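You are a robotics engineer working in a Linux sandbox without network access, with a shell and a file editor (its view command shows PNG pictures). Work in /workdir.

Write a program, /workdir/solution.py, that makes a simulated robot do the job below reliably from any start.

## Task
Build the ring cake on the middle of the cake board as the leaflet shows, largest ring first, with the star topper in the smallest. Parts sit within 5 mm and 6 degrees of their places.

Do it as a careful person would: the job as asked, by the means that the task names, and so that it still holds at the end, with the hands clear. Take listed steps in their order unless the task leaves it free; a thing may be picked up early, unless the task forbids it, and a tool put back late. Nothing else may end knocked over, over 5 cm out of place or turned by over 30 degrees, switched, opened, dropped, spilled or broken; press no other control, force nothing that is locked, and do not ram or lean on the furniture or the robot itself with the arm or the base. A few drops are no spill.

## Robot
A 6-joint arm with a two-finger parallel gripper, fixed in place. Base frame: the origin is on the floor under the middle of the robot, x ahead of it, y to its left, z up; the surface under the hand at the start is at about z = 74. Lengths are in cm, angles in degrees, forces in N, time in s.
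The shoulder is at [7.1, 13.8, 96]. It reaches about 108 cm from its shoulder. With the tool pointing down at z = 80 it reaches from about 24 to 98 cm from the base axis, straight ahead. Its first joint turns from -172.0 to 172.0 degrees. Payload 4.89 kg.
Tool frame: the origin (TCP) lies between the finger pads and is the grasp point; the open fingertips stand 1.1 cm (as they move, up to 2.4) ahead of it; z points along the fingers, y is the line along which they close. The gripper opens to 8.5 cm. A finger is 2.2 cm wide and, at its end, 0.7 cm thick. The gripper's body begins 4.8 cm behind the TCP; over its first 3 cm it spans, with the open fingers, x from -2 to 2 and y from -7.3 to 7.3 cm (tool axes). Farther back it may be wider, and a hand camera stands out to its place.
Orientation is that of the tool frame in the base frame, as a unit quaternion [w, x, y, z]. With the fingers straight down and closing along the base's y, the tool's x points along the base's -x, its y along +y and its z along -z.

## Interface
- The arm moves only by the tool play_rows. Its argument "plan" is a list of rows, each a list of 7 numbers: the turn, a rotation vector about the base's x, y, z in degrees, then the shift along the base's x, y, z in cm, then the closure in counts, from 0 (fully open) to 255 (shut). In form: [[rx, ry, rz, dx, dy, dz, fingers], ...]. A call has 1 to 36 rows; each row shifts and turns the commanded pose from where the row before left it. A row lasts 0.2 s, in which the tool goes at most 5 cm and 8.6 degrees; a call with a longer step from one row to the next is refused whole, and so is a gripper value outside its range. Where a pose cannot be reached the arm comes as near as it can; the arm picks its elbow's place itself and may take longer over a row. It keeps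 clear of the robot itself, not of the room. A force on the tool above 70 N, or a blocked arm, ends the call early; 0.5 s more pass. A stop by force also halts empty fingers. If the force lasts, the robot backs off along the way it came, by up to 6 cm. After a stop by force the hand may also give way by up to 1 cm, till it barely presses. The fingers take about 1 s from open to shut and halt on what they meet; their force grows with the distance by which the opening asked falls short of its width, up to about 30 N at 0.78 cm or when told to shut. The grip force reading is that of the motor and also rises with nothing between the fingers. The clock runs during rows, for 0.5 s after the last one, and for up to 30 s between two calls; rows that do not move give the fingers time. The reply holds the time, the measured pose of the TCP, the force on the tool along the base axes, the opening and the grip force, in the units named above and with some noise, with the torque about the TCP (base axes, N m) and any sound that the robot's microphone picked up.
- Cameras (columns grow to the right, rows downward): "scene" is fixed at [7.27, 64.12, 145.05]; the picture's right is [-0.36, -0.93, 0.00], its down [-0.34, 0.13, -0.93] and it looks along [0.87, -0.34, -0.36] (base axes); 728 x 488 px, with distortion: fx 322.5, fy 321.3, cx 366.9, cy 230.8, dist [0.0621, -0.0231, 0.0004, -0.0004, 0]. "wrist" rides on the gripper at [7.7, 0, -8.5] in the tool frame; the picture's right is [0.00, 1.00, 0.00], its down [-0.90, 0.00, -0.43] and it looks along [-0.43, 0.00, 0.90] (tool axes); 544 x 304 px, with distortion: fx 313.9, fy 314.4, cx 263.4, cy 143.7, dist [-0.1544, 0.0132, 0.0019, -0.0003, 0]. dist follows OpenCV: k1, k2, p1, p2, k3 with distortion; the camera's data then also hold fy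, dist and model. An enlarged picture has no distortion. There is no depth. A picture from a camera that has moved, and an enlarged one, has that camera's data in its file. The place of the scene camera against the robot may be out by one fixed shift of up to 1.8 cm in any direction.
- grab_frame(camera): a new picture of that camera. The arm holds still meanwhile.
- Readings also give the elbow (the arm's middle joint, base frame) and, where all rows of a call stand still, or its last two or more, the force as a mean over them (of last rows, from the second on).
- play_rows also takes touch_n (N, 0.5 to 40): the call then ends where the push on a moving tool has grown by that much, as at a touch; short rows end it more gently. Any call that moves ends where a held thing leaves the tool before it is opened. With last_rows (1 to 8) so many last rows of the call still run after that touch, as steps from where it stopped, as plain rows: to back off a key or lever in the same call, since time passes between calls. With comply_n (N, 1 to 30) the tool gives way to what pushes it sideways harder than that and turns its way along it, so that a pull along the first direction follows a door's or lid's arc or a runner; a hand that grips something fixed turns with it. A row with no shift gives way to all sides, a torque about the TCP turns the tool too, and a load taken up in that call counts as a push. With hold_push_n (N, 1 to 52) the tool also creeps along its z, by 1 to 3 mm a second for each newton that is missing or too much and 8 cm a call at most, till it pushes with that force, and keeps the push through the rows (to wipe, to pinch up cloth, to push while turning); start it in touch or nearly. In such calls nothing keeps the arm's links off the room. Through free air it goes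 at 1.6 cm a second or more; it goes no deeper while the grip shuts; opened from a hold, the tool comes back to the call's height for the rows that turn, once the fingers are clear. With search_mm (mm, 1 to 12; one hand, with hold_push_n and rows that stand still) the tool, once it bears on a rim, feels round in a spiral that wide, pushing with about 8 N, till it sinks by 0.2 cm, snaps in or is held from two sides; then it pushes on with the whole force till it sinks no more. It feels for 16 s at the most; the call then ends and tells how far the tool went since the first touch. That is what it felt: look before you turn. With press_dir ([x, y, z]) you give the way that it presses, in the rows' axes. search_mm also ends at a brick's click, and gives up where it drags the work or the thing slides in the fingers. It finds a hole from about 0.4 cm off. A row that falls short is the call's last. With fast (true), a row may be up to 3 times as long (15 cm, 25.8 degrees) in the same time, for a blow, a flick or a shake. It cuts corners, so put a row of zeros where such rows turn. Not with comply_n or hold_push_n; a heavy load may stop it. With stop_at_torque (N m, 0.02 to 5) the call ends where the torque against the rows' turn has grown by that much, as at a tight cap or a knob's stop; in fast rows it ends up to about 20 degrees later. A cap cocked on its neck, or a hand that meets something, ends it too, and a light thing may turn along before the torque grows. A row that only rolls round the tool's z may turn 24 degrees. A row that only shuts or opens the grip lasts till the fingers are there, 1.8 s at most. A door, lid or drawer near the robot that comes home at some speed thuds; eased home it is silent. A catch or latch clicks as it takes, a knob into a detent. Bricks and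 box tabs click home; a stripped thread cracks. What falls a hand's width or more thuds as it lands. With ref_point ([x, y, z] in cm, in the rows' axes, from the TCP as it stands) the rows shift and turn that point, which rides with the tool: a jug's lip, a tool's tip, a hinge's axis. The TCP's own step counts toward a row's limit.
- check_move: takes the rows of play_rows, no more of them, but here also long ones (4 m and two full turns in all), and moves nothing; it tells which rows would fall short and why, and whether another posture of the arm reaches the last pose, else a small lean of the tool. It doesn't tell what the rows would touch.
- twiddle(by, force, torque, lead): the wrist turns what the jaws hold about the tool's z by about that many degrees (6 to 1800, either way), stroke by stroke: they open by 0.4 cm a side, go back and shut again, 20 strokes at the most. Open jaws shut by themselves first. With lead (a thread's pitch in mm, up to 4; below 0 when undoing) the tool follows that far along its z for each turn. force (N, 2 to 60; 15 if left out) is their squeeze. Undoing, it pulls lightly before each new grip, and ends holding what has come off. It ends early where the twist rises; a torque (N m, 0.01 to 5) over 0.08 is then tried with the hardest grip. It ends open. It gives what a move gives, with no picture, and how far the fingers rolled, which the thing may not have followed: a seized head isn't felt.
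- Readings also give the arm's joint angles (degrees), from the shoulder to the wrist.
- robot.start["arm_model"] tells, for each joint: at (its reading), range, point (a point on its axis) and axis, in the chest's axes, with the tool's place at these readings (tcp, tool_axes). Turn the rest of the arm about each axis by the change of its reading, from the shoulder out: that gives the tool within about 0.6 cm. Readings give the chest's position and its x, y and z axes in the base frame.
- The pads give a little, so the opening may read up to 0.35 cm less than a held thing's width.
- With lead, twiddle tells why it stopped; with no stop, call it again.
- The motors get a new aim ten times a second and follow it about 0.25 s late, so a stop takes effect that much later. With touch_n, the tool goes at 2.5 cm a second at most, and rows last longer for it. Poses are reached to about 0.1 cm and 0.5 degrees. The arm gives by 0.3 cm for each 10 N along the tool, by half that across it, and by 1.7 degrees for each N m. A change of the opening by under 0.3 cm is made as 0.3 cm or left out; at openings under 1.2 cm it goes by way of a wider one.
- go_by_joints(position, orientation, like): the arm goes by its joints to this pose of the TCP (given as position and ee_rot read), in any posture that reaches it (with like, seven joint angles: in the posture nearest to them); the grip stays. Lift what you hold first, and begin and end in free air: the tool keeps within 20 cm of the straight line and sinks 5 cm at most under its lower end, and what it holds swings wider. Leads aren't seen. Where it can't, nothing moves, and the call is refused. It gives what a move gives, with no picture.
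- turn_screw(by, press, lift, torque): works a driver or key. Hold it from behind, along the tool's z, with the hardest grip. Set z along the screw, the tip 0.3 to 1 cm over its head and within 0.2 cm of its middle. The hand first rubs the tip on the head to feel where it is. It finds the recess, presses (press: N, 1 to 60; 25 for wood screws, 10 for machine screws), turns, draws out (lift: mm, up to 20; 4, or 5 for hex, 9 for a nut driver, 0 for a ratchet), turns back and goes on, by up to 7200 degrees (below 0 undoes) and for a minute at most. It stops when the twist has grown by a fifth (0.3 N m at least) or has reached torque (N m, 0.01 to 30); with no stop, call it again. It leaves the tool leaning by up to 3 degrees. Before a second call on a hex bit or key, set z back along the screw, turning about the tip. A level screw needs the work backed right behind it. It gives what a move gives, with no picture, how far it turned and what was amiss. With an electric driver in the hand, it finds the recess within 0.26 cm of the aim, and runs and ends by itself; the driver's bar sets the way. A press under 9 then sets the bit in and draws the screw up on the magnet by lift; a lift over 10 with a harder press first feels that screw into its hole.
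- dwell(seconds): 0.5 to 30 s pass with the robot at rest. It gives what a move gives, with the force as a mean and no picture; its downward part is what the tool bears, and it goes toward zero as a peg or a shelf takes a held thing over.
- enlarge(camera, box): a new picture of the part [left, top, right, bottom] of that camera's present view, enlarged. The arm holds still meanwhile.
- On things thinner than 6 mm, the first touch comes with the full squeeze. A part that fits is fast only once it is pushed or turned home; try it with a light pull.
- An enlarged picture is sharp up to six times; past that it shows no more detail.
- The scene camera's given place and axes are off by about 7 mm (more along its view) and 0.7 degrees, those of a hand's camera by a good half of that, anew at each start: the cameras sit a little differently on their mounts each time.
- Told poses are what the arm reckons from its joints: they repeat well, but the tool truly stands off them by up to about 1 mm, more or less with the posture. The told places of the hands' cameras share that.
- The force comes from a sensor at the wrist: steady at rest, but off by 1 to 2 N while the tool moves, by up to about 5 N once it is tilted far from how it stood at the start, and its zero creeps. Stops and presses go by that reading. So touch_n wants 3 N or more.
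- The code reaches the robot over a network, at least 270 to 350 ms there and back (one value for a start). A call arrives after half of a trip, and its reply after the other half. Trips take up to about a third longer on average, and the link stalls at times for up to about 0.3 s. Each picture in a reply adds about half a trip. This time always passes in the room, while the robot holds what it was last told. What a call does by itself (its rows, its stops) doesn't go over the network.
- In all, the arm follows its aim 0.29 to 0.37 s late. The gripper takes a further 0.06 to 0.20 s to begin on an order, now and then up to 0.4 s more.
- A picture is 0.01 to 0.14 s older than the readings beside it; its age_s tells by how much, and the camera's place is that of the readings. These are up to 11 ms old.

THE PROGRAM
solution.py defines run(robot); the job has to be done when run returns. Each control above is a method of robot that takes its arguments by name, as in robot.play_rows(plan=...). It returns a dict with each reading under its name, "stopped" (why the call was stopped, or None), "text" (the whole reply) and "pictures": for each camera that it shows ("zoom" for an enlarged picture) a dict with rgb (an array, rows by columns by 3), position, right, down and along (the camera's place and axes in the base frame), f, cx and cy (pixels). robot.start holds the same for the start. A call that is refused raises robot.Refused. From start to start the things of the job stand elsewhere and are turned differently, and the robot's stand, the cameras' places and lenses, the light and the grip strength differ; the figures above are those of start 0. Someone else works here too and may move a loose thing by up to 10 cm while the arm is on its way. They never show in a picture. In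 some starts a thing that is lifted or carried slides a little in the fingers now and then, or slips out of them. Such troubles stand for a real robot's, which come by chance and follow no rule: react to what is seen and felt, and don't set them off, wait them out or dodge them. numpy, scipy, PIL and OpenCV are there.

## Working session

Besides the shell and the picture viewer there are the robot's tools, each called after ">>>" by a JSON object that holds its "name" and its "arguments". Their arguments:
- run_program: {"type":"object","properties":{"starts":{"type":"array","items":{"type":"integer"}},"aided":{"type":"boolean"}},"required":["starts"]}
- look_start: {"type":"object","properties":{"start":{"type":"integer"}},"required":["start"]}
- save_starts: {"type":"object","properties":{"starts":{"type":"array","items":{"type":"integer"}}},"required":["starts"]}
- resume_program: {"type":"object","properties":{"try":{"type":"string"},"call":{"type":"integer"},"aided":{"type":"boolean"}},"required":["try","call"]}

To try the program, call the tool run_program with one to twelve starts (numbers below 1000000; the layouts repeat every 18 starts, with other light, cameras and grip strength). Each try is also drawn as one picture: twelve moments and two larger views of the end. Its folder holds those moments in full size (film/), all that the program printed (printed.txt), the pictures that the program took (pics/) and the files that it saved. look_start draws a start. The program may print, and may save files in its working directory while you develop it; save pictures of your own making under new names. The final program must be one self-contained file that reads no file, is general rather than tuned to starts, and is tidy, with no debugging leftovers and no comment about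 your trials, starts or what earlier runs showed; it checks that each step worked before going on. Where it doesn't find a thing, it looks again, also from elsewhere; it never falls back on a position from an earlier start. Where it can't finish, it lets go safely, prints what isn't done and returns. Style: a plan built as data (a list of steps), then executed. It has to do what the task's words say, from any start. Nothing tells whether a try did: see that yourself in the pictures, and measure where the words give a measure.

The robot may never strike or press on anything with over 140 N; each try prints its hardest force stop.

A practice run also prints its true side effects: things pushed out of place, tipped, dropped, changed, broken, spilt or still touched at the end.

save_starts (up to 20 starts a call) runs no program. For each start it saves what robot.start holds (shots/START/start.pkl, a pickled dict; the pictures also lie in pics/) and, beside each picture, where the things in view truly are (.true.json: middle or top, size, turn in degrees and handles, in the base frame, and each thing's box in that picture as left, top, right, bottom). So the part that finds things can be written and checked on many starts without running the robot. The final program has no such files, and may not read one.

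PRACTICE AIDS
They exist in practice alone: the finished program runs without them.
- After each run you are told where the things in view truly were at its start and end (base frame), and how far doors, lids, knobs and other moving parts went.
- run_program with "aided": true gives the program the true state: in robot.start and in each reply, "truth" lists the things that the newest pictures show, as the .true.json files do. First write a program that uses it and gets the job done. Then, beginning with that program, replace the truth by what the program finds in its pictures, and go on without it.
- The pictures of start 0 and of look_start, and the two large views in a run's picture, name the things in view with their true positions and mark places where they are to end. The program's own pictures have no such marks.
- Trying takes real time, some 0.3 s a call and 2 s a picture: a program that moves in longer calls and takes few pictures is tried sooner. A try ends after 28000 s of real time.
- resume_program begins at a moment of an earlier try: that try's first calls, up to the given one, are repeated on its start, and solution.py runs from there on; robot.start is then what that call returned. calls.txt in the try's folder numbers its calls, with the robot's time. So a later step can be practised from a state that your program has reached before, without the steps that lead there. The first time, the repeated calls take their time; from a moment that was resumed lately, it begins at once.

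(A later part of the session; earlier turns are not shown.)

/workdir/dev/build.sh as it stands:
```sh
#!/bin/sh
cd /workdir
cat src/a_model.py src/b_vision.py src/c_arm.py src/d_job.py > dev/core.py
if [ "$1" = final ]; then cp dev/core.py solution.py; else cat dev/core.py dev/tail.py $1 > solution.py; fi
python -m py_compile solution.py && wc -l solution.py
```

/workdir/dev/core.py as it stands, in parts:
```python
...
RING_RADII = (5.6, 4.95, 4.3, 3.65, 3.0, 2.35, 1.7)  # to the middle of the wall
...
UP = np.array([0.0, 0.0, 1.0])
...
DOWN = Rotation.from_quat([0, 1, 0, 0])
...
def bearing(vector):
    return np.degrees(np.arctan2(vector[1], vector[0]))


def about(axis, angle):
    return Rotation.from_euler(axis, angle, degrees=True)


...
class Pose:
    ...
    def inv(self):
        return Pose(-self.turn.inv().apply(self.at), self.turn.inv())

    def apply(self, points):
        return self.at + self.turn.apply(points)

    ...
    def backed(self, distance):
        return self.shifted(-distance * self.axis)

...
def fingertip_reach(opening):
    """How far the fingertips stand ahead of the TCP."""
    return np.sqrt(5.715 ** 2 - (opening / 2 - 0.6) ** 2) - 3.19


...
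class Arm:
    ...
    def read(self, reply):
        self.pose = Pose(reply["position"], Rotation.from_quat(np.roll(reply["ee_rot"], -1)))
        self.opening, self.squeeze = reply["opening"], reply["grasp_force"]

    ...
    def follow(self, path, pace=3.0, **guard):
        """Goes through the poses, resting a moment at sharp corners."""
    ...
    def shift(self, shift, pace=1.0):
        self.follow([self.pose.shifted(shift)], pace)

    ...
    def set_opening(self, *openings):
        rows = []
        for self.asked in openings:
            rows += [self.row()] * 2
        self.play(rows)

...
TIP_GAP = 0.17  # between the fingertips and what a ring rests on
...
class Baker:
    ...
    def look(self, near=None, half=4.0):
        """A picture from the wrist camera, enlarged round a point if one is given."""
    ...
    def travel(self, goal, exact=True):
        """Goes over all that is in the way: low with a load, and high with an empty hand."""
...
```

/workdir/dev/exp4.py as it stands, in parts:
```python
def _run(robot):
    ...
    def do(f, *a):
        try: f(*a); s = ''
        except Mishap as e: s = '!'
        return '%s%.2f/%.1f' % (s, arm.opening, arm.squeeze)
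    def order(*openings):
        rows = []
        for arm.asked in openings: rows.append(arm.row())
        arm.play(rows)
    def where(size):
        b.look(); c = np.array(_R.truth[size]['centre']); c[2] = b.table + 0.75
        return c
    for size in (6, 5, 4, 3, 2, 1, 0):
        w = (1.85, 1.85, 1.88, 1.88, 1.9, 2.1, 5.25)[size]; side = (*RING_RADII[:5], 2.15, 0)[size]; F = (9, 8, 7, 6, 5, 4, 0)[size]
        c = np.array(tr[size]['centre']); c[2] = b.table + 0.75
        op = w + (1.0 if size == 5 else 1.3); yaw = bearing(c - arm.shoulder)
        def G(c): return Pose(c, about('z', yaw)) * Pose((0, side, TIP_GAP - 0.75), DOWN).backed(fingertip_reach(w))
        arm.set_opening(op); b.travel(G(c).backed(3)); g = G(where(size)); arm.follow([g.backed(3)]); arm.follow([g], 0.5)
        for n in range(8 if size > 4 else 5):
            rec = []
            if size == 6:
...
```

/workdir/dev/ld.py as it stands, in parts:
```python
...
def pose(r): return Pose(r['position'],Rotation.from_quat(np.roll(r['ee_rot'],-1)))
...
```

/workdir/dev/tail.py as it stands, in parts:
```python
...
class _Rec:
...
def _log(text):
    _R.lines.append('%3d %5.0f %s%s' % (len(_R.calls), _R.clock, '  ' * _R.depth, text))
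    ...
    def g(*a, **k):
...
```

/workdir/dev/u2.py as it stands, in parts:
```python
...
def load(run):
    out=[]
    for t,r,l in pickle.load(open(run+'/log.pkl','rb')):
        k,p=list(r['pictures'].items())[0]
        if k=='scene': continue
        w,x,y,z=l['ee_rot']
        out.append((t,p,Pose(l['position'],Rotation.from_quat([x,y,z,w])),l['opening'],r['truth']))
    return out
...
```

```bash
cd /workdir; ls runs | tail -3; for s in 1 10; do d=$(ls -d runs/*_start$s | tail -1); grep "size" $d/log.txt | cut -c16- > /tmp/s$s; (cd dev; python round.py $(basename $d) | cut -d' ' -f3,13,15 | paste - - > /tmp/o$s); done; paste /tmp/s1 /tmp/s10; paste /tmp/o1 /tmp/o10
```

```text
014_start19
015_start1
015_start10
6 5.26 5.31/0.0 5.28/1.5 5.28/1.6 5.28/1.2 5.28/1.9	
6 5.18 5.28/0.0 5.18/1.1 5.25/1.2 5.25/1.0 5.28/1.3 5.28/1.9	
6 5.18 5.28/0.1 5.28/0.1 5.18/1.8 5.18/1.7 5.18/1.7 5.25/1.4	
6 5.22 5.31/0.0 5.31/0.1 5.25/1.4 5.25/1.7 5.25/1.7 5.25/1.3	
6 5.18 5.25/0.2 5.25/0.1 5.18/1.6 5.18/1.0 5.18/1.3 5.18/1.7	
6 5.22 5.28/0.1 5.28/0.0 5.25/1.6 5.25/1.3 5.25/1.7 5.25/1.4	
6 5.18 5.25/0.0 5.25/0.1 5.15/1.6 5.15/1.6 5.15/1.9 5.15/2.0	
6 5.18 5.28/0.0 5.28/0.1 5.18/1.5 5.18/1.1 5.18/1.2 5.18/1.8	
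5 2.94/0.0 !2.56/1.1 2.05/3.2	
5 2.08/1.6 2.08/1.7 2.08/1.8	
5 2.08/4.2 2.08/4.2 2.08/4.0	
5 2.08/4.5 2.08/3.9 2.08/4.1	
5 2.08/1.7 2.08/2.2 2.08/0.9	
5 2.08/3.9 2.08/4.3 2.08/3.6	
5 2.08/3.6 2.08/3.2 2.08/3.8	
5 2.08/4.1 2.08/3.9 2.08/3.5	
4 1.92/5.9 1.92/6.3 1.92/5.9	
4 1.92/8.1 1.92/8.9 1.92/8.5	
4 1.92/4.9 1.92/4.9 1.92/4.9	
4 1.92/4.7 1.92/5.4 1.92/5.0	
4 1.92/8.2 1.92/8.0 1.92/7.7	
3 !1.89/6.1 1.82/5.2 1.82/4.9	
3 1.82/5.2 1.82/5.2 1.82/5.1	
3 1.82/4.9 1.82/4.9 1.82/5.0	
3 2.72/0.0 !1.82/2.0 1.82/1.2	
3 1.79/2.6 1.79/3.0 1.79/3.0	
2 1.89/6.1 1.82/6.1 1.89/6.4	
2 1.82/8.0 1.82/8.3 1.82/8.9	
2 1.89/8.2 1.82/8.3 1.82/8.1	
2 1.82/8.8 1.82/8.6 1.82/7.7	
2 1.82/8.4 1.82/8.2 1.82/8.3	
1 1.60/0.2 1.60/0.1 1.60/0.0	
1 1.60/0.2 1.60/0.0 1.60/0.0	
1 1.66/0.0 1.66/0.0 1.66/0.1	
1 1.66/0.0 1.66/0.1 1.66/0.0	
1 1.66/0.0 1.66/0.0 1.66/0.1	
0 1.66/0.0 1.66/0.0 1.66/0.0	
0 1.57/0.0 1.57/0.1 1.57/0.1	
0 1.63/0.1 1.63/0.1 1.63/0.0	
0 1.63/0.0 1.63/0.0 1.63/0.1	
0 1.63/0.1 1.63/0.1 1.63/0.2	
6 0.6 0.5	6 0.4 0.7	
5 1.9 0.4	5 4.7 -1.3	
4 0.7 0.5	4 1.0 0.5	
3 0.3 0.1	3 3.6 -1.0	
2 0.1 0.3	2 0.2 0.3	
1 2.1 1.6	0 0.6 0.7	
0 0.7 0.6		
```

```bash
cd /workdir; python - <<'E'
s=open('dev/exp4.py').read()
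a=s.index("    for size in (6, 5")
s=s[:a]+'''    for size in (5, 4, 3, 2, 1):
        w = (1.85, 1.85, 1.95, 1.95, 2.0, 2.2, 5.25)[size]; side = (*RING_RADII[:5], 2.15, 0)[size]
        c = np.array(tr[size]['centre']); c[2] = b.table + 0.75
        op = w + (0.9 if size == 5 else 1.2); yaw = bearing(c - arm.shoulder)
        def G(c): return Pose(c, about('z', yaw)) * Pose((0, side, TIP_GAP - 0.75), DOWN).backed(fingertip_reach(w))
        arm.set_opening(op); b.travel(G(c).backed(3)); g = G(where(size)); arm.follow([g.backed(3)]); arm.follow([g], 0.5)
        aim = w + 0.05
        for n in range(8):
            rec = []
            for _ in range(12):
                rec.append(do(order, aim + 0.36, aim))
                if arm.squeeze > 0.6: break
                aim -= 0.05
            rec = ['%.2f' % aim] + rec[-2:] + [do(order, aim - 0.3), do(arm.shift, 1.0 * UP, 0.3), do(arm.follow, [g], 0.3)]
            do(order, op); aim += 0.03
            _log('size %d %s' % (size, ' '.join(rec)))
        arm.shift(3 * UP); b.look(); arm.shift(6 * UP)
'''
open('dev/exp5.py','w').write(s)
E
dev/build.sh dev/exp5.py
```

```text
1180 solution.py
```

>>> {"name": "run_program", "arguments": {"starts": [1], "aided": true}}

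```text
start 1: the program ran to its end; ended at 53 s after 22 calls; force stops 0; side effects: none; picture: runs/016_start1/film.png
truly, at the start (base frame, cm): cake board middle [90.0, -18.0, 74.6], turned -90.0 degrees; almond ring middle [99.0, 0.6, 74.7], turned 176.0 degrees; almond ring middle [94.8, -37.5, 74.7], turned 29.0 degrees; almond ring middle [77.0, -33.7, 74.7], turned 94.0 degrees; almond ring middle [82.4, -1.5, 74.7], turned 96.0 degrees; almond ring middle [75.1, -20.0, 74.7], turned 96.0 degrees; almond ring middle [87.3, 12.8, 74.7], turned 6.0 degrees; almond ring middle [70.9, -7.6, 74.7], turned -166.0 degrees; star topper middle [76.0, -47.5, 78.0], turned -157.0 degrees
truly, at the end (base frame, cm): cake board middle [97.0, -17.3, 74.6], turned -91.0 degrees; almond ring middle [99.0, 0.6, 74.7], turned 176.0 degrees; almond ring middle [94.8, -37.5, 74.7], turned 29.0 degrees; almond ring middle [77.0, -33.7, 74.7], turned 94.0 degrees; almond ring middle [82.4, -1.5, 74.7], turned 96.0 degrees; almond ring middle [75.1, -20.0, 74.7], turned 96.0 degrees; almond ring middle [87.3, 12.8, 74.7], turned 6.0 degrees; almond ring middle [70.9, -7.6, 74.7], turned -166.0 degrees; star topper middle [76.0, -47.5, 78.0], turned -157.0 degrees; red tape gun middle [85.4, 25.0, 76.9], turned 0.0 degrees
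Traceback (most recent call last):
  File "solution.py", line 1140, in run
    try: _run(_R)
         ~~~~^^^^
  File "solution.py", line 1152, in _run
    b.find_board(); b.calibrate(); k = b.stiffness; print('k', round(k))
                    ~~~~~~~~~~~^^
  File "solution.py", line 1120, in g
    try: r = f(*a, **k)
             ~^^^^^^^^^
  File "solution.py", line 918, in calibrate
    raise Mishap("the board was not seen to stay in place")
<run_path>.Mishap: the board was not seen to stay in place

takes 0 ['calibrate@22:the board was not seen to stay in place'] 51s
```

```bash
cd /workdir; for s in 1; do d=$(ls -d runs/*_start$s | tail -1); grep "size" $d/log.txt | cut -c16- > /tmp/s$s; (cd dev; python round.py $(basename $d) | cut -d' ' -f3,13,15 | paste - - > /tmp/o$s); done; cat /tmp/s1 /tmp/o1
```

```text
(no output)
```

```bash
cd /workdir; sed -i 's/b.find_board(); b.calibrate(); k/b.find_board(); attempt(b, Baker.calibrate, ()); k/' dev/exp5.py; dev/build.sh dev/exp5.py
```

```text
1180 solution.py
```

>>> {"name": "run_program", "arguments": {"starts": [1], "aided": true}}

```text
start 1: the program ran to its end; ended at 607 s after 325 calls; force stops 0; side effects: none; picture: runs/017_start1/film.png
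truly, at the start (base frame, cm): cake board middle [90.0, -18.0, 74.6], turned -90.0 degrees; almond ring middle [99.0, 0.6, 74.7], turned 176.0 degrees; almond ring middle [94.8, -37.5, 74.7], turned 29.0 degrees; almond ring middle [77.0, -33.7, 74.7], turned 94.0 degrees; almond ring middle [82.4, -1.5, 74.7], turned 96.0 degrees; almond ring middle [75.1, -20.0, 74.7], turned 96.0 degrees; almond ring middle [87.3, 12.8, 74.7], turned 6.0 degrees; almond ring middle [70.9, -7.6, 74.7], turned -166.0 degrees; star topper middle [76.0, -47.5, 78.0], turned -157.0 degrees
truly, at the end (base frame, cm): cake board middle [90.0, -18.0, 74.6], turned -90.0 degrees; almond ring middle [94.8, -37.5, 74.7], turned 29.0 degrees; almond ring middle [77.0, -33.7, 74.7], turned 92.0 degrees; almond ring middle [82.3, -1.5, 74.7], turned 94.0 degrees; almond ring middle [75.1, -19.9, 74.7], turned 95.0 degrees; almond ring middle [70.9, -7.6, 74.7], turned -166.0 degrees; star topper middle [76.0, -47.5, 78.0], turned -157.0 degrees; topper rest middle [84.5, -45.2, 74.8], turned 0.0 degrees; leaflet middle [118.8, -23.7, 87.3], turned -92.0 degrees
truly, parts that move: brown carton right wall turns from 90 (shut) to 0 (open) degrees: 2 at the start, 2 to 2 on the way, 2 at the end; brown carton right top flap turns from 90 (shut) to 0 (open) degrees: -0 at the start, -0 to -0 on the way, -0 at the end; brown carton right bottom flap turns from 90 (shut) to 0 (open) degrees: -0 at the start, -0 to -0 on the way, -0 at the end; brown carton back wall turns from 90 (shut) to 0 (open) degrees: 178 at the start, 178 to 178 on the way, 178 at the end; brown carton back top flap turns from 90 (shut) to 0 (open) degrees: 0 at the start, 0 to 0 on the way, 0 at the end; brown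 carton back bottom flap turns from 90 (shut) to 0 (open) degrees: 0 at the start, 0 to 0 on the way, 0 at the end
k 41
takes 0 [] 668s
```

```bash
cd /workdir; for s in 1; do d=$(ls -d runs/*_start$s | tail -1); grep "size" $d/log.txt | cut -c16- > /tmp/s$s; (cd dev; python round.py $(basename $d) | cut -d' ' -f3,13,15 | paste - - > /tmp/o$s); done; cat /tmp/s1 /tmp/o1
```

```text
5 2.15 2.21/0.2 2.21/1.4 2.08/14.4 2.08/15.1 2.08/14.7
5 2.13 2.21/0.1 2.18/0.9 2.05/11.9 2.05/11.9 2.05/12.2
5 2.11 2.21/0.0 2.18/1.7 2.05/12.1 2.05/12.7 2.05/12.0
5 2.14 2.18/2.7 2.08/15.2 2.08/15.3 2.08/15.2
5 2.12 2.21/0.0 2.18/2.3 2.08/16.2 2.08/16.6 2.08/16.0
5 2.15 2.21/0.9 2.08/12.0 2.08/12.1 2.08/12.2
5 2.13 2.21/0.0 2.18/2.1 2.08/11.7 2.08/11.5 2.08/11.9
5 2.16 2.18/2.4 2.08/14.7 2.08/14.4 2.08/14.3
4 1.95 1.98/0.0 1.95/1.8 1.89/14.9 1.89/14.9 1.89/15.4
4 1.93 1.98/0.0 1.95/1.1 1.89/15.0 1.89/15.0 1.89/15.0
4 1.91 1.98/0.0 1.95/2.1 1.89/16.4 1.89/16.8 1.89/16.4
4 1.94 1.95/2.0 1.89/14.8 1.89/15.2 1.89/14.4
4 1.92 1.98/0.1 1.95/2.3 1.89/16.0 1.89/15.8 1.89/15.9
4 1.95 1.98/0.7 1.89/12.7 1.89/12.1 1.89/12.4
4 1.93 1.98/0.0 1.95/1.7 1.89/14.2 1.89/14.5 1.89/14.5
4 1.91 1.98/0.1 1.95/1.5 1.89/16.1 1.89/15.9 1.89/15.9
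3 1.95 1.98/0.0 1.92/1.0 1.79/10.7 1.79/10.7 1.79/10.3
3 1.88 1.92/0.0 1.89/0.7 1.79/14.6 1.79/14.4 1.79/14.5
3 1.91 1.89/1.2 1.79/11.7 1.79/11.5 1.79/11.3
3 1.89 1.95/0.0 1.89/1.0 1.79/14.4 1.79/14.0 1.79/13.9
3 1.87 1.92/0.0 1.89/1.8 1.79/15.4 1.79/15.7 1.79/14.8
3 1.85 1.92/0.1 1.89/1.8 1.79/14.3 1.79/14.5 1.79/14.7
3 1.83 1.92/0.0 1.89/1.7 1.79/16.0 1.79/15.4 1.79/14.8
3 1.86 1.89/2.3 1.79/15.2 1.79/15.5 1.79/15.2
2 1.90 1.95/0.1 1.92/2.5 1.82/14.7 1.82/12.5 1.82/13.2
2 1.88 1.92/0.1 1.92/2.8 1.79/15.7 1.79/15.5 1.79/15.2
2 1.86 1.95/0.0 1.92/2.2 1.79/16.3 1.79/15.6 1.79/16.0
2 1.84 1.92/0.1 1.92/1.5 1.79/16.6 1.79/16.6 1.79/16.7
2 1.82 1.92/0.6 !1.89/3.8 1.79/15.9 1.79/15.7 1.79/15.4
2 1.85 1.89/2.3 1.79/15.1 1.79/15.2 1.79/15.1
2 1.83 1.92/0.0 1.89/1.0 1.79/16.3 1.79/15.7 1.79/16.1
2 1.86 1.89/1.8 1.79/15.3 1.79/15.4 1.79/15.2
1 1.30 1.41/0.1 1.31/0.0 0.99/0.0 0.99/0.1 0.99/0.1
1 0.73 0.77/0.0 0.77/0.0 0.48/0.0 0.48/0.1 0.48/0.1
1 0.16 0.29/0.1 0.16/0.1 0.00/34.7 0.00/34.3 0.00/34.7
1 0.14 0.13/0.1 0.00/34.6 0.00/34.3 0.00/34.5 0.00/34.7
1 0.12 0.19/0.1 0.00/34.7 0.00/34.4 0.00/34.2 0.00/33.8
1 0.15 0.00/33.8 0.00/33.9 0.00/34.2 0.00/34.3
1 0.13 0.26/0.2 0.00/35.1 0.00/34.7 0.00/34.7 0.00/34.3
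1 0.16 0.00/34.1 0.00/34.8 0.00/34.6 0.00/34.7
5 1.8 0.2	5 1.9 0.5
4 0.3 0.7	4 0.9 0.5
3 0.6 0.5	3 0.5 0.4
2 0.5 0.5	2 2.1 -0.3
1 1.3 1.5	
```

```bash
cd /workdir; grep -h "pinch \[1.85" runs/011*/log.txt | cut -c12-90; grep -n "take_topper" runs/011_start0/log.txt | head -3; awk '$1>=205 && $1<=235' runs/011_start0/log.txt | cut -c1-200 | grep -v "fit_topper .*1.2\]" | head -50
```

```text
 pinch [1.85, 9.0, np.float64(29.16)] -> None (1.68, 9.0)
 pinch [1.85, 8.0, np.float64(29.16)] -> None (1.57, 7.6)
 pinch [1.85, 9.0, np.float64(41.52)] -> None (1.57, 8.4)
 pinch [1.85, 8.0, np.float64(41.52)] -> None (1.54, 7.1)
 pinch [1.85, 9.0, np.float64(39.6)] -> None (1.77, 9.3)
 pinch [1.85, 8.0, np.float64(39.6)] -> None (1.79, 8.2)
 pinch [1.85, 9.0, np.float64(20.88)] -> None (1.52, 8.7)
 pinch [1.85, 8.0, np.float64(20.88)] -> None (1.52, 8.8)
227:208   466 > take_topper []
289:268   582 > take_topper []
345:328   705 > take_topper []
208   466 measure_topper [P([ 72.77 -52.94  73.92] y0 t0.0)] -> P([ 73.16 -53.36  73.91] y100 t0.1) 
208   466 > take_topper []
208   466   choose [3.5, 'topper'] -> P([ 73.15 -53.36  81.02] y-80 t0.1) 
211   469   fit_topper [P([ 73.16 -53.36  73.91] y100 t0.1)] -> (P([ 73.18 -53.39  73.9 ] y99 t0.1), np.float64(0.90625), 0.895397489539749) 
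212   473   > reach_in [P([ 73.15 -53.36  81.02] y-80 t0.1)]
214   482      truth star topper [73.2, -53.4, 78.0] yaw 101.0 tilt 0
214   482   > lift ['topper', P([-0.02 -0.    7.17] y-180 t0.1), 2.0]
215   484        truth star topper [73.2, -53.4, 80.0] yaw 101.0 tilt 0
216   484      truth star topper [73.2, -53.5, 80.0] yaw 101.0 tilt 0
217   484   fit_topper [P([ 73.18 -53.38  75.92] y100 t0.1), 1.0] -> (P([ 73.27 -53.5   75.75] y100 t2.0), np.float64(0.625), 0.782608695652174) 
217   484   measure_held_topper [] -> None ('topper', P([-0.16  0.07  7.34] y-180 t2.1))
217   484 choose [1.4, 'topper'] -> P([ 75.03 -18.14  91.76] y-89 t2.1) 
218   492    truth 4 [75.0, -18.0, 81.9] yaw 110.0 tilt 0
218   492    truth 5 [75.3, -16.8, 83.4] yaw 164.0 tilt 0
218   492    truth 6 [75.4, -16.0, 84.9] yaw -175.0 tilt 0
218   492    truth star topper [74.9, -19.3, 89.0] yaw 90.0 tilt 2
220   492 fit_topper [P([ 75.06 -18.04  87.42] y90 t0.1), 1.0] -> (P([ 74.85 -18.91  86.  ] y90 t4.0), np.float64(0.3125), 0.8201438848920863) 
220   492 measure_held_topper [] -> None ('topper', P([-0.16  0.07  7.34] y-180 t2.1))
220   492 centre_over [] -> 3.004299969875703 
221   495    truth star topper [74.9, -19.3, 88.5] yaw 90.0 tilt 2
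222   497 lower [np.float64(3.004299969875703)] -> 2.514299969875694 
223   498    truth star topper [74.9, -19.3, 90.0] yaw 90.0 tilt 2
225   498 fit_topper [P([ 75.04 -18.03  88.39] y90 t0.3), 1.0] -> (P([ 75.04 -19.04  86.84] y90 t4.1), np.float64(0.375), 0.845679012345679) 
225   498 measure_held_topper [] -> None ('topper', P([-0.16  0.07  7.34] y-180 t2.1))
225   498 centre_over [] -> 3.97417178982073 
226   504    truth star topper [75.0, -19.3, 88.5] yaw 90.0 tilt 2
227   506    truth 5 [75.3, -16.7, 83.4] yaw 164.0 tilt 0
227   506 lower [np.float64(3.97417178982073)] -> 2.4541717898207196 
228   507    truth 6 [75.5, -16.0, 84.9] yaw -175.0 tilt 0
228   507    truth star topper [75.0, -19.3, 89.9] yaw 90.0 tilt 2
230   507 fit_topper [P([ 75.03 -18.06  88.31] y90 t0.3), 1.0] -> (P([ 74.95 -19.09  86.69] y90 t3.8), np.float64(0.4375), 0.8120300751879699) 
230   507 measure_held_topper [] -> None ('topper', P([-1.24 -0.02  8.92] y-179 t5.8))
231   510    truth star topper [75.1, -18.2, 89.9] yaw 90.0 tilt 2
231   510 centre_over [] -> 2.2874308449331977 
232   512    truth star topper [75.1, -18.3, 89.7] yaw 90.0 tilt 2
233   513    truth star topper [75.2, -18.2, 89.7] yaw 90.0 tilt 2
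233   513 lower [np.float64(2.2874308449331977)] -> 2.0374308449331977 
234   515    truth star topper [75.2, -18.2, 91.1] yaw 90.0 tilt 2
235   515    truth star topper [75.2, -18.2, 91.2] yaw 90.0 tilt 2
```

```bash
cd /workdir/dev; python - <<'E'
from ld import *
for s in (0,1,3,10,14,17):
    st=pickle.load(open(f'/workdir/shots/{s}/start.pkl','rb'))
    p=st['pictures']['wrist']; t=pose(st)
    print(s,np.add(st['chest position'],st['arm_model']['point'][0]),t.inv().apply(p['position']),t.turn.inv().apply(p['along']),p['f'],p['rgb'].shape)
print(st['arm_model'])
E
grep -B3 -A3 "left the tool" ../runs/011_start0/log.txt | cut -c1-150 | head -12
```

```text
0 [ 5.99  0.01 96.  ] [ 7.6   0.06 -8.49] [-0.43 -0.    0.9 ] 313.9 (304, 544, 3)
1 [ 6.01 -0.01 96.  ] [ 7.62 -0.05 -8.46] [-0.43  0.    0.9 ] 313.9 (304, 544, 3)
3 [ 5.99  0.   96.  ] [ 7.62 -0.05 -8.46] [-0.43  0.    0.9 ] 313.9 (304, 544, 3)
10 [ 6.    0.   95.99] [ 7.62  0.02 -8.47] [-0.43 -0.    0.9 ] 313.9 (304, 544, 3)
14 [ 6.    0.01 96.02] [ 7.67  0.02 -8.46] [-0.43 -0.    0.9 ] 313.9 (304, 544, 3)
17 [ 6.    0.01 96.  ] [ 7.74 -0.04 -8.48] [-0.43 -0.    0.9 ] 313.9 (304, 544, 3)
{'at': [7.29, 4.69, 0.0, 94.23, 98.89, 90.01, 7.31], 'range': [[-170.0, 170.0], [-95.0, 112.0], [0.0, 0.0], [2.0, 164.0], [-66.0, 273.0], [-170.0, 170.0], [-175.0, 175.0]], 'point': [[6.0, 0.0, 0.0], [4.25, 13.69, 0.0], [4.25, 13.69, 0.0], [9.36, 1.14, 42.36], [47.77, 6.05, 36.28], [46.16, 18.65, 36.28], [56.07, 19.92, 26.28]], 'axis': [[0.0, 0.0, 1.0], [-0.127, 0.9919, 0.0], [0.0, 0.0, 0.0], [-0.127, 0.9919, 0.0], [0.127, -0.9919, 0.0], [-0.9919, -0.127, 0.0004], [-0.0004, -0.0003, -1.0]], 'slides': [False, False, False, False, False, False, False], 'tcp': [56.06, 19.91, 12.07], 'tool_axes': [[-1.0, 0.0003, 0.0004], [0.0003, 1.0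, -0.0003], [-0.0004, -0.0003, -1.0]]}
143   327   fit_ring [5, P([67.69 12.01 77.12] y0 t0.1)] -> (P([67.6  11.95 77.15] y0 t0.7), 1.0) 
143   327 take_ring [5] -> False 
143   327 choose [7.4, 5] -> P([ 75.09 -17.94  84.63] y30 t0.7) 
144   330 !! stopped in row 10: the held thing left the tool; the commanded pose is now the measured one None []
144   330    truth 5 [69.7, 3.5, 74.7] yaw 162.0 tilt 0
144   330 > let_go []
147   338 > survey []
```

```bash
cd /workdir && ls && ls dev src runs && cat src/a_model.py && cat dev/build.sh
```

```text
__pycache__
dev
overview.py
pics
runs
shots
solution.py
src
start0
dev:
aided1.py
aided2.py
base.py
build.sh
calls.py
col.py
col2.py
core.py
exp1.py
exp2.py
exp3.py
exp4.py
exp5.py
ld.py
mont.py
round.py
t1.py
t2.py
t3.py
t4.py
t5.py
t6.py
t6b.py
t7.py
t8.py
t9.py
tail.py
u1.py
u2.py
u3.py
u4.py
vis.py

runs:
002_start1
003_start5
004_start5
005_start5
006_start0
006_start10
006_start14
006_start16
006_start6
006_start9
007_start14
008_start14
009_start14
010_start14
011_start0
011_start1
011_start10
011_start14
012_start1
012_start14
013_start0
013_start1
013_start10
013_start19
014_start1
014_start10
014_start19
015_start1
015_start10
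016_start1
017_start1

src:
a_model.py
b_vision.py
c_arm.py
d_job.py
"""Builds the ring cake: seven almond rings, largest first, and the star topper in the smallest.

Lengths are in cm, angles in degrees, forces in N, all in the robot's base frame.
"""
import contextlib
import itertools

import cv2
import numpy as np
from scipy.ndimage import map_coordinates
from scipy.optimize import least_squares
from scipy.spatial.transform import Rotation

TABLE_GUESS = 74.0
WHITE_OVER_TABLE = (2.43, 2.01, 2.19)  # red, green and blue of the board against the green table
BOARD_HEIGHT = 1.2
BOARD_RADIUS = 8.23  # of the white top, inside the red rim

RING_HEIGHT = 1.5
RING_RADII = (5.6, 4.95, 4.3, 3.65, 3.0, 2.35, 1.7)  # to the middle of the wall
RING_WIDTHS = (1.85, 1.85, 1.88, 1.88, 1.9, 6.42, 5.15)  # of the wall, or across the two smallest
RING_SQUEEZE = (9.0, 8.0, 7.0, 6.0, 6.0, 5.0, 5.0)
RING_SECTION = np.array([(0.92, -0.63), (0.95, -0.25), (0.89, 0.23), (0.68, 0.65), (0.2, 0.75),
                         (-0.59, 0.63), (-0.79, 0.11), (-0.83, -0.44), (-0.76, -0.63)])

# The topper's frame lies at the foot of its peg, with z up through the star and x in the star's plane.
PEG_LENGTH = 1.2
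BODY_PROFILE = ((1.6, 1.2), (1.6, 2.2), (0.87, 2.8))
BODY_HEIGHT = 1.9
STAR_HEIGHT = 5.7
STAR_RADII = (2.3, 1.05)
STAR_THICKNESS = 0.4

FULL_OPENING = 8.53
UP = np.array([0.0, 0.0, 1.0])
LEVEL = Rotation.identity()
DOWN = Rotation.from_quat([0, 1, 0, 0])


class Mishap(Exception):
    """A step did not work out; a fresh look and another try may mend it."""


# ---------------------------------------------------------------- geometry

def unit(vectors):
    return vectors / np.linalg.norm(vectors, axis=-1, keepdims=True)


def wrap(angle):
    return (angle + 180) % 360 - 180


def bearing(vector):
    return np.degrees(np.arctan2(vector[1], vector[0]))


def about(axis, angle):
    return Rotation.from_euler(axis, angle, degrees=True)


def circle(count):
    angles = np.linspace(0, 2 * np.pi, count, endpoint=False)
    return np.c_[np.cos(angles), np.sin(angles), 0 * angles]


class Pose:
    def __init__(self, at=(0, 0, 0), turn=LEVEL):
        self.at, self.turn = np.array(at, float), turn

    def __mul__(self, other):
        return Pose(self.apply(other.at), self.turn * other.turn)

    def inv(self):
        return Pose(-self.turn.inv().apply(self.at), self.turn.inv())

    def apply(self, points):
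        return self.at + self.turn.apply(points)

    def shifted(self, shift):
        return Pose(self.at + shift, self.turn)

    def backed(self, distance):
        return self.shifted(-distance * self.axis)

    def nudged(self, change):
        """Shifted and turned along its own axes."""
        return self * Pose(change[:3], Rotation.from_rotvec(change[3:6], degrees=True))

    def distance(self, other):
        return np.linalg.norm(self.at - other.at)

    @property
    def axis(self):
        return self.turn.apply(UP)

    @property
    def tilt(self):
        return np.degrees(np.arccos(min(1.0, abs(self.axis[2]))))

    @property
    def yaw(self):
        return bearing(self.turn.apply([0, 1, 0])) - 90


def fingertip_reach(opening):
    """How far the fingertips stand ahead of the TCP."""
    return np.sqrt(5.715 ** 2 - (opening / 2 - 0.6) ** 2) - 3.19


def finger_boxes(opening):
    half, tip = opening / 2, fingertip_reach(opening)
    boxes = [(1.15, (0.0, 0.75), (3.9, 0.0)), (1.1, (0.3, 1.4), (4.5, 1.2)),
             (1.8, (0.1, 2.0), (5.6, 4.3)), (1.8, (0.1, 3.8), (7.5, 5.7))]
    return [((-x, x), side * (half + np.array(ys)), tip - np.array(zs)) for x, ys, zs in boxes for side in (-1, 1)]


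def box_cloud(box, pitch):
    steps = [np.linspace(low, high, 2 + int(abs(high - low) / pitch)) for low, high in box]
    return np.array(list(itertools.product(*steps)))


def hand_cloud(opening):
    body, camera = ((-3.8, 3.8), (-7.3, 7.3), (-8, -4.8)), ((4, 10.5), (-4.5, 4.5), (-10, -6.5))
    return np.vstack([box_cloud(box, 0.6) for box in finger_boxes(opening)] + [box_cloud(box, 1.3) for box in (body, camera)])


def turned_cloud(profile):
    """Points on circles of the given (radius, height)."""
    return np.vstack([radius * circle(4 + int(radius * 35)) + height * UP for radius, height in profile])


def ring_cloud(size):
    return turned_cloud(itertools.product(RING_RADII[size] + np.linspace(-0.85, 0.95, 10), (-0.75, 0.75)))


def star_parts():
    """The star and its stem as convex pieces."""
    corners = circle(10)[:, [1, 2, 0]] * np.tile(STAR_RADII, 5)[:, None] + STAR_HEIGHT * UP
    faces = np.array([[0, -0.5, 0], [0, 0.5, 0]]) * STAR_THICKNESS
    points = [np.vstack([corners[[i - 5, i - 1, i, i + 1]] + face for face in faces]) for i in range(0, 10, 2)]
    return points + [np.vstack([0.16 * circle(4) + height * UP for height in (2.8, STAR_HEIGHT)])]


BOARD_CLOUD = turned_cloud(itertools.product(np.arange(0, 8.55, 0.17), (-BOARD_HEIGHT, 0)))
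TOPPER_CLOUD = turned_cloud((r, z) for z in np.arange(0, 8.1, 0.5)
                            for r in np.arange(np.interp(z, (1, 1.2, 3, 4, 6.5, 8), (0.7, 1.6, 1.6, 1.6, 2.3, 0.3)), 0, -0.2))
BODY_PARTS = np.array([np.vstack([radius * circle(32) + height * UP for radius, height in BODY_PROFILE])])
STAR_PARTS = np.array(star_parts())

#!/bin/sh
cd /workdir
cat src/a_model.py src/b_vision.py src/c_arm.py src/d_job.py > dev/core.py
if [ "$1" = final ]; then cp dev/core.py solution.py; else cat dev/core.py dev/tail.py $1 > solution.py; fi
python -m py_compile solution.py && wc -l solution.py
```

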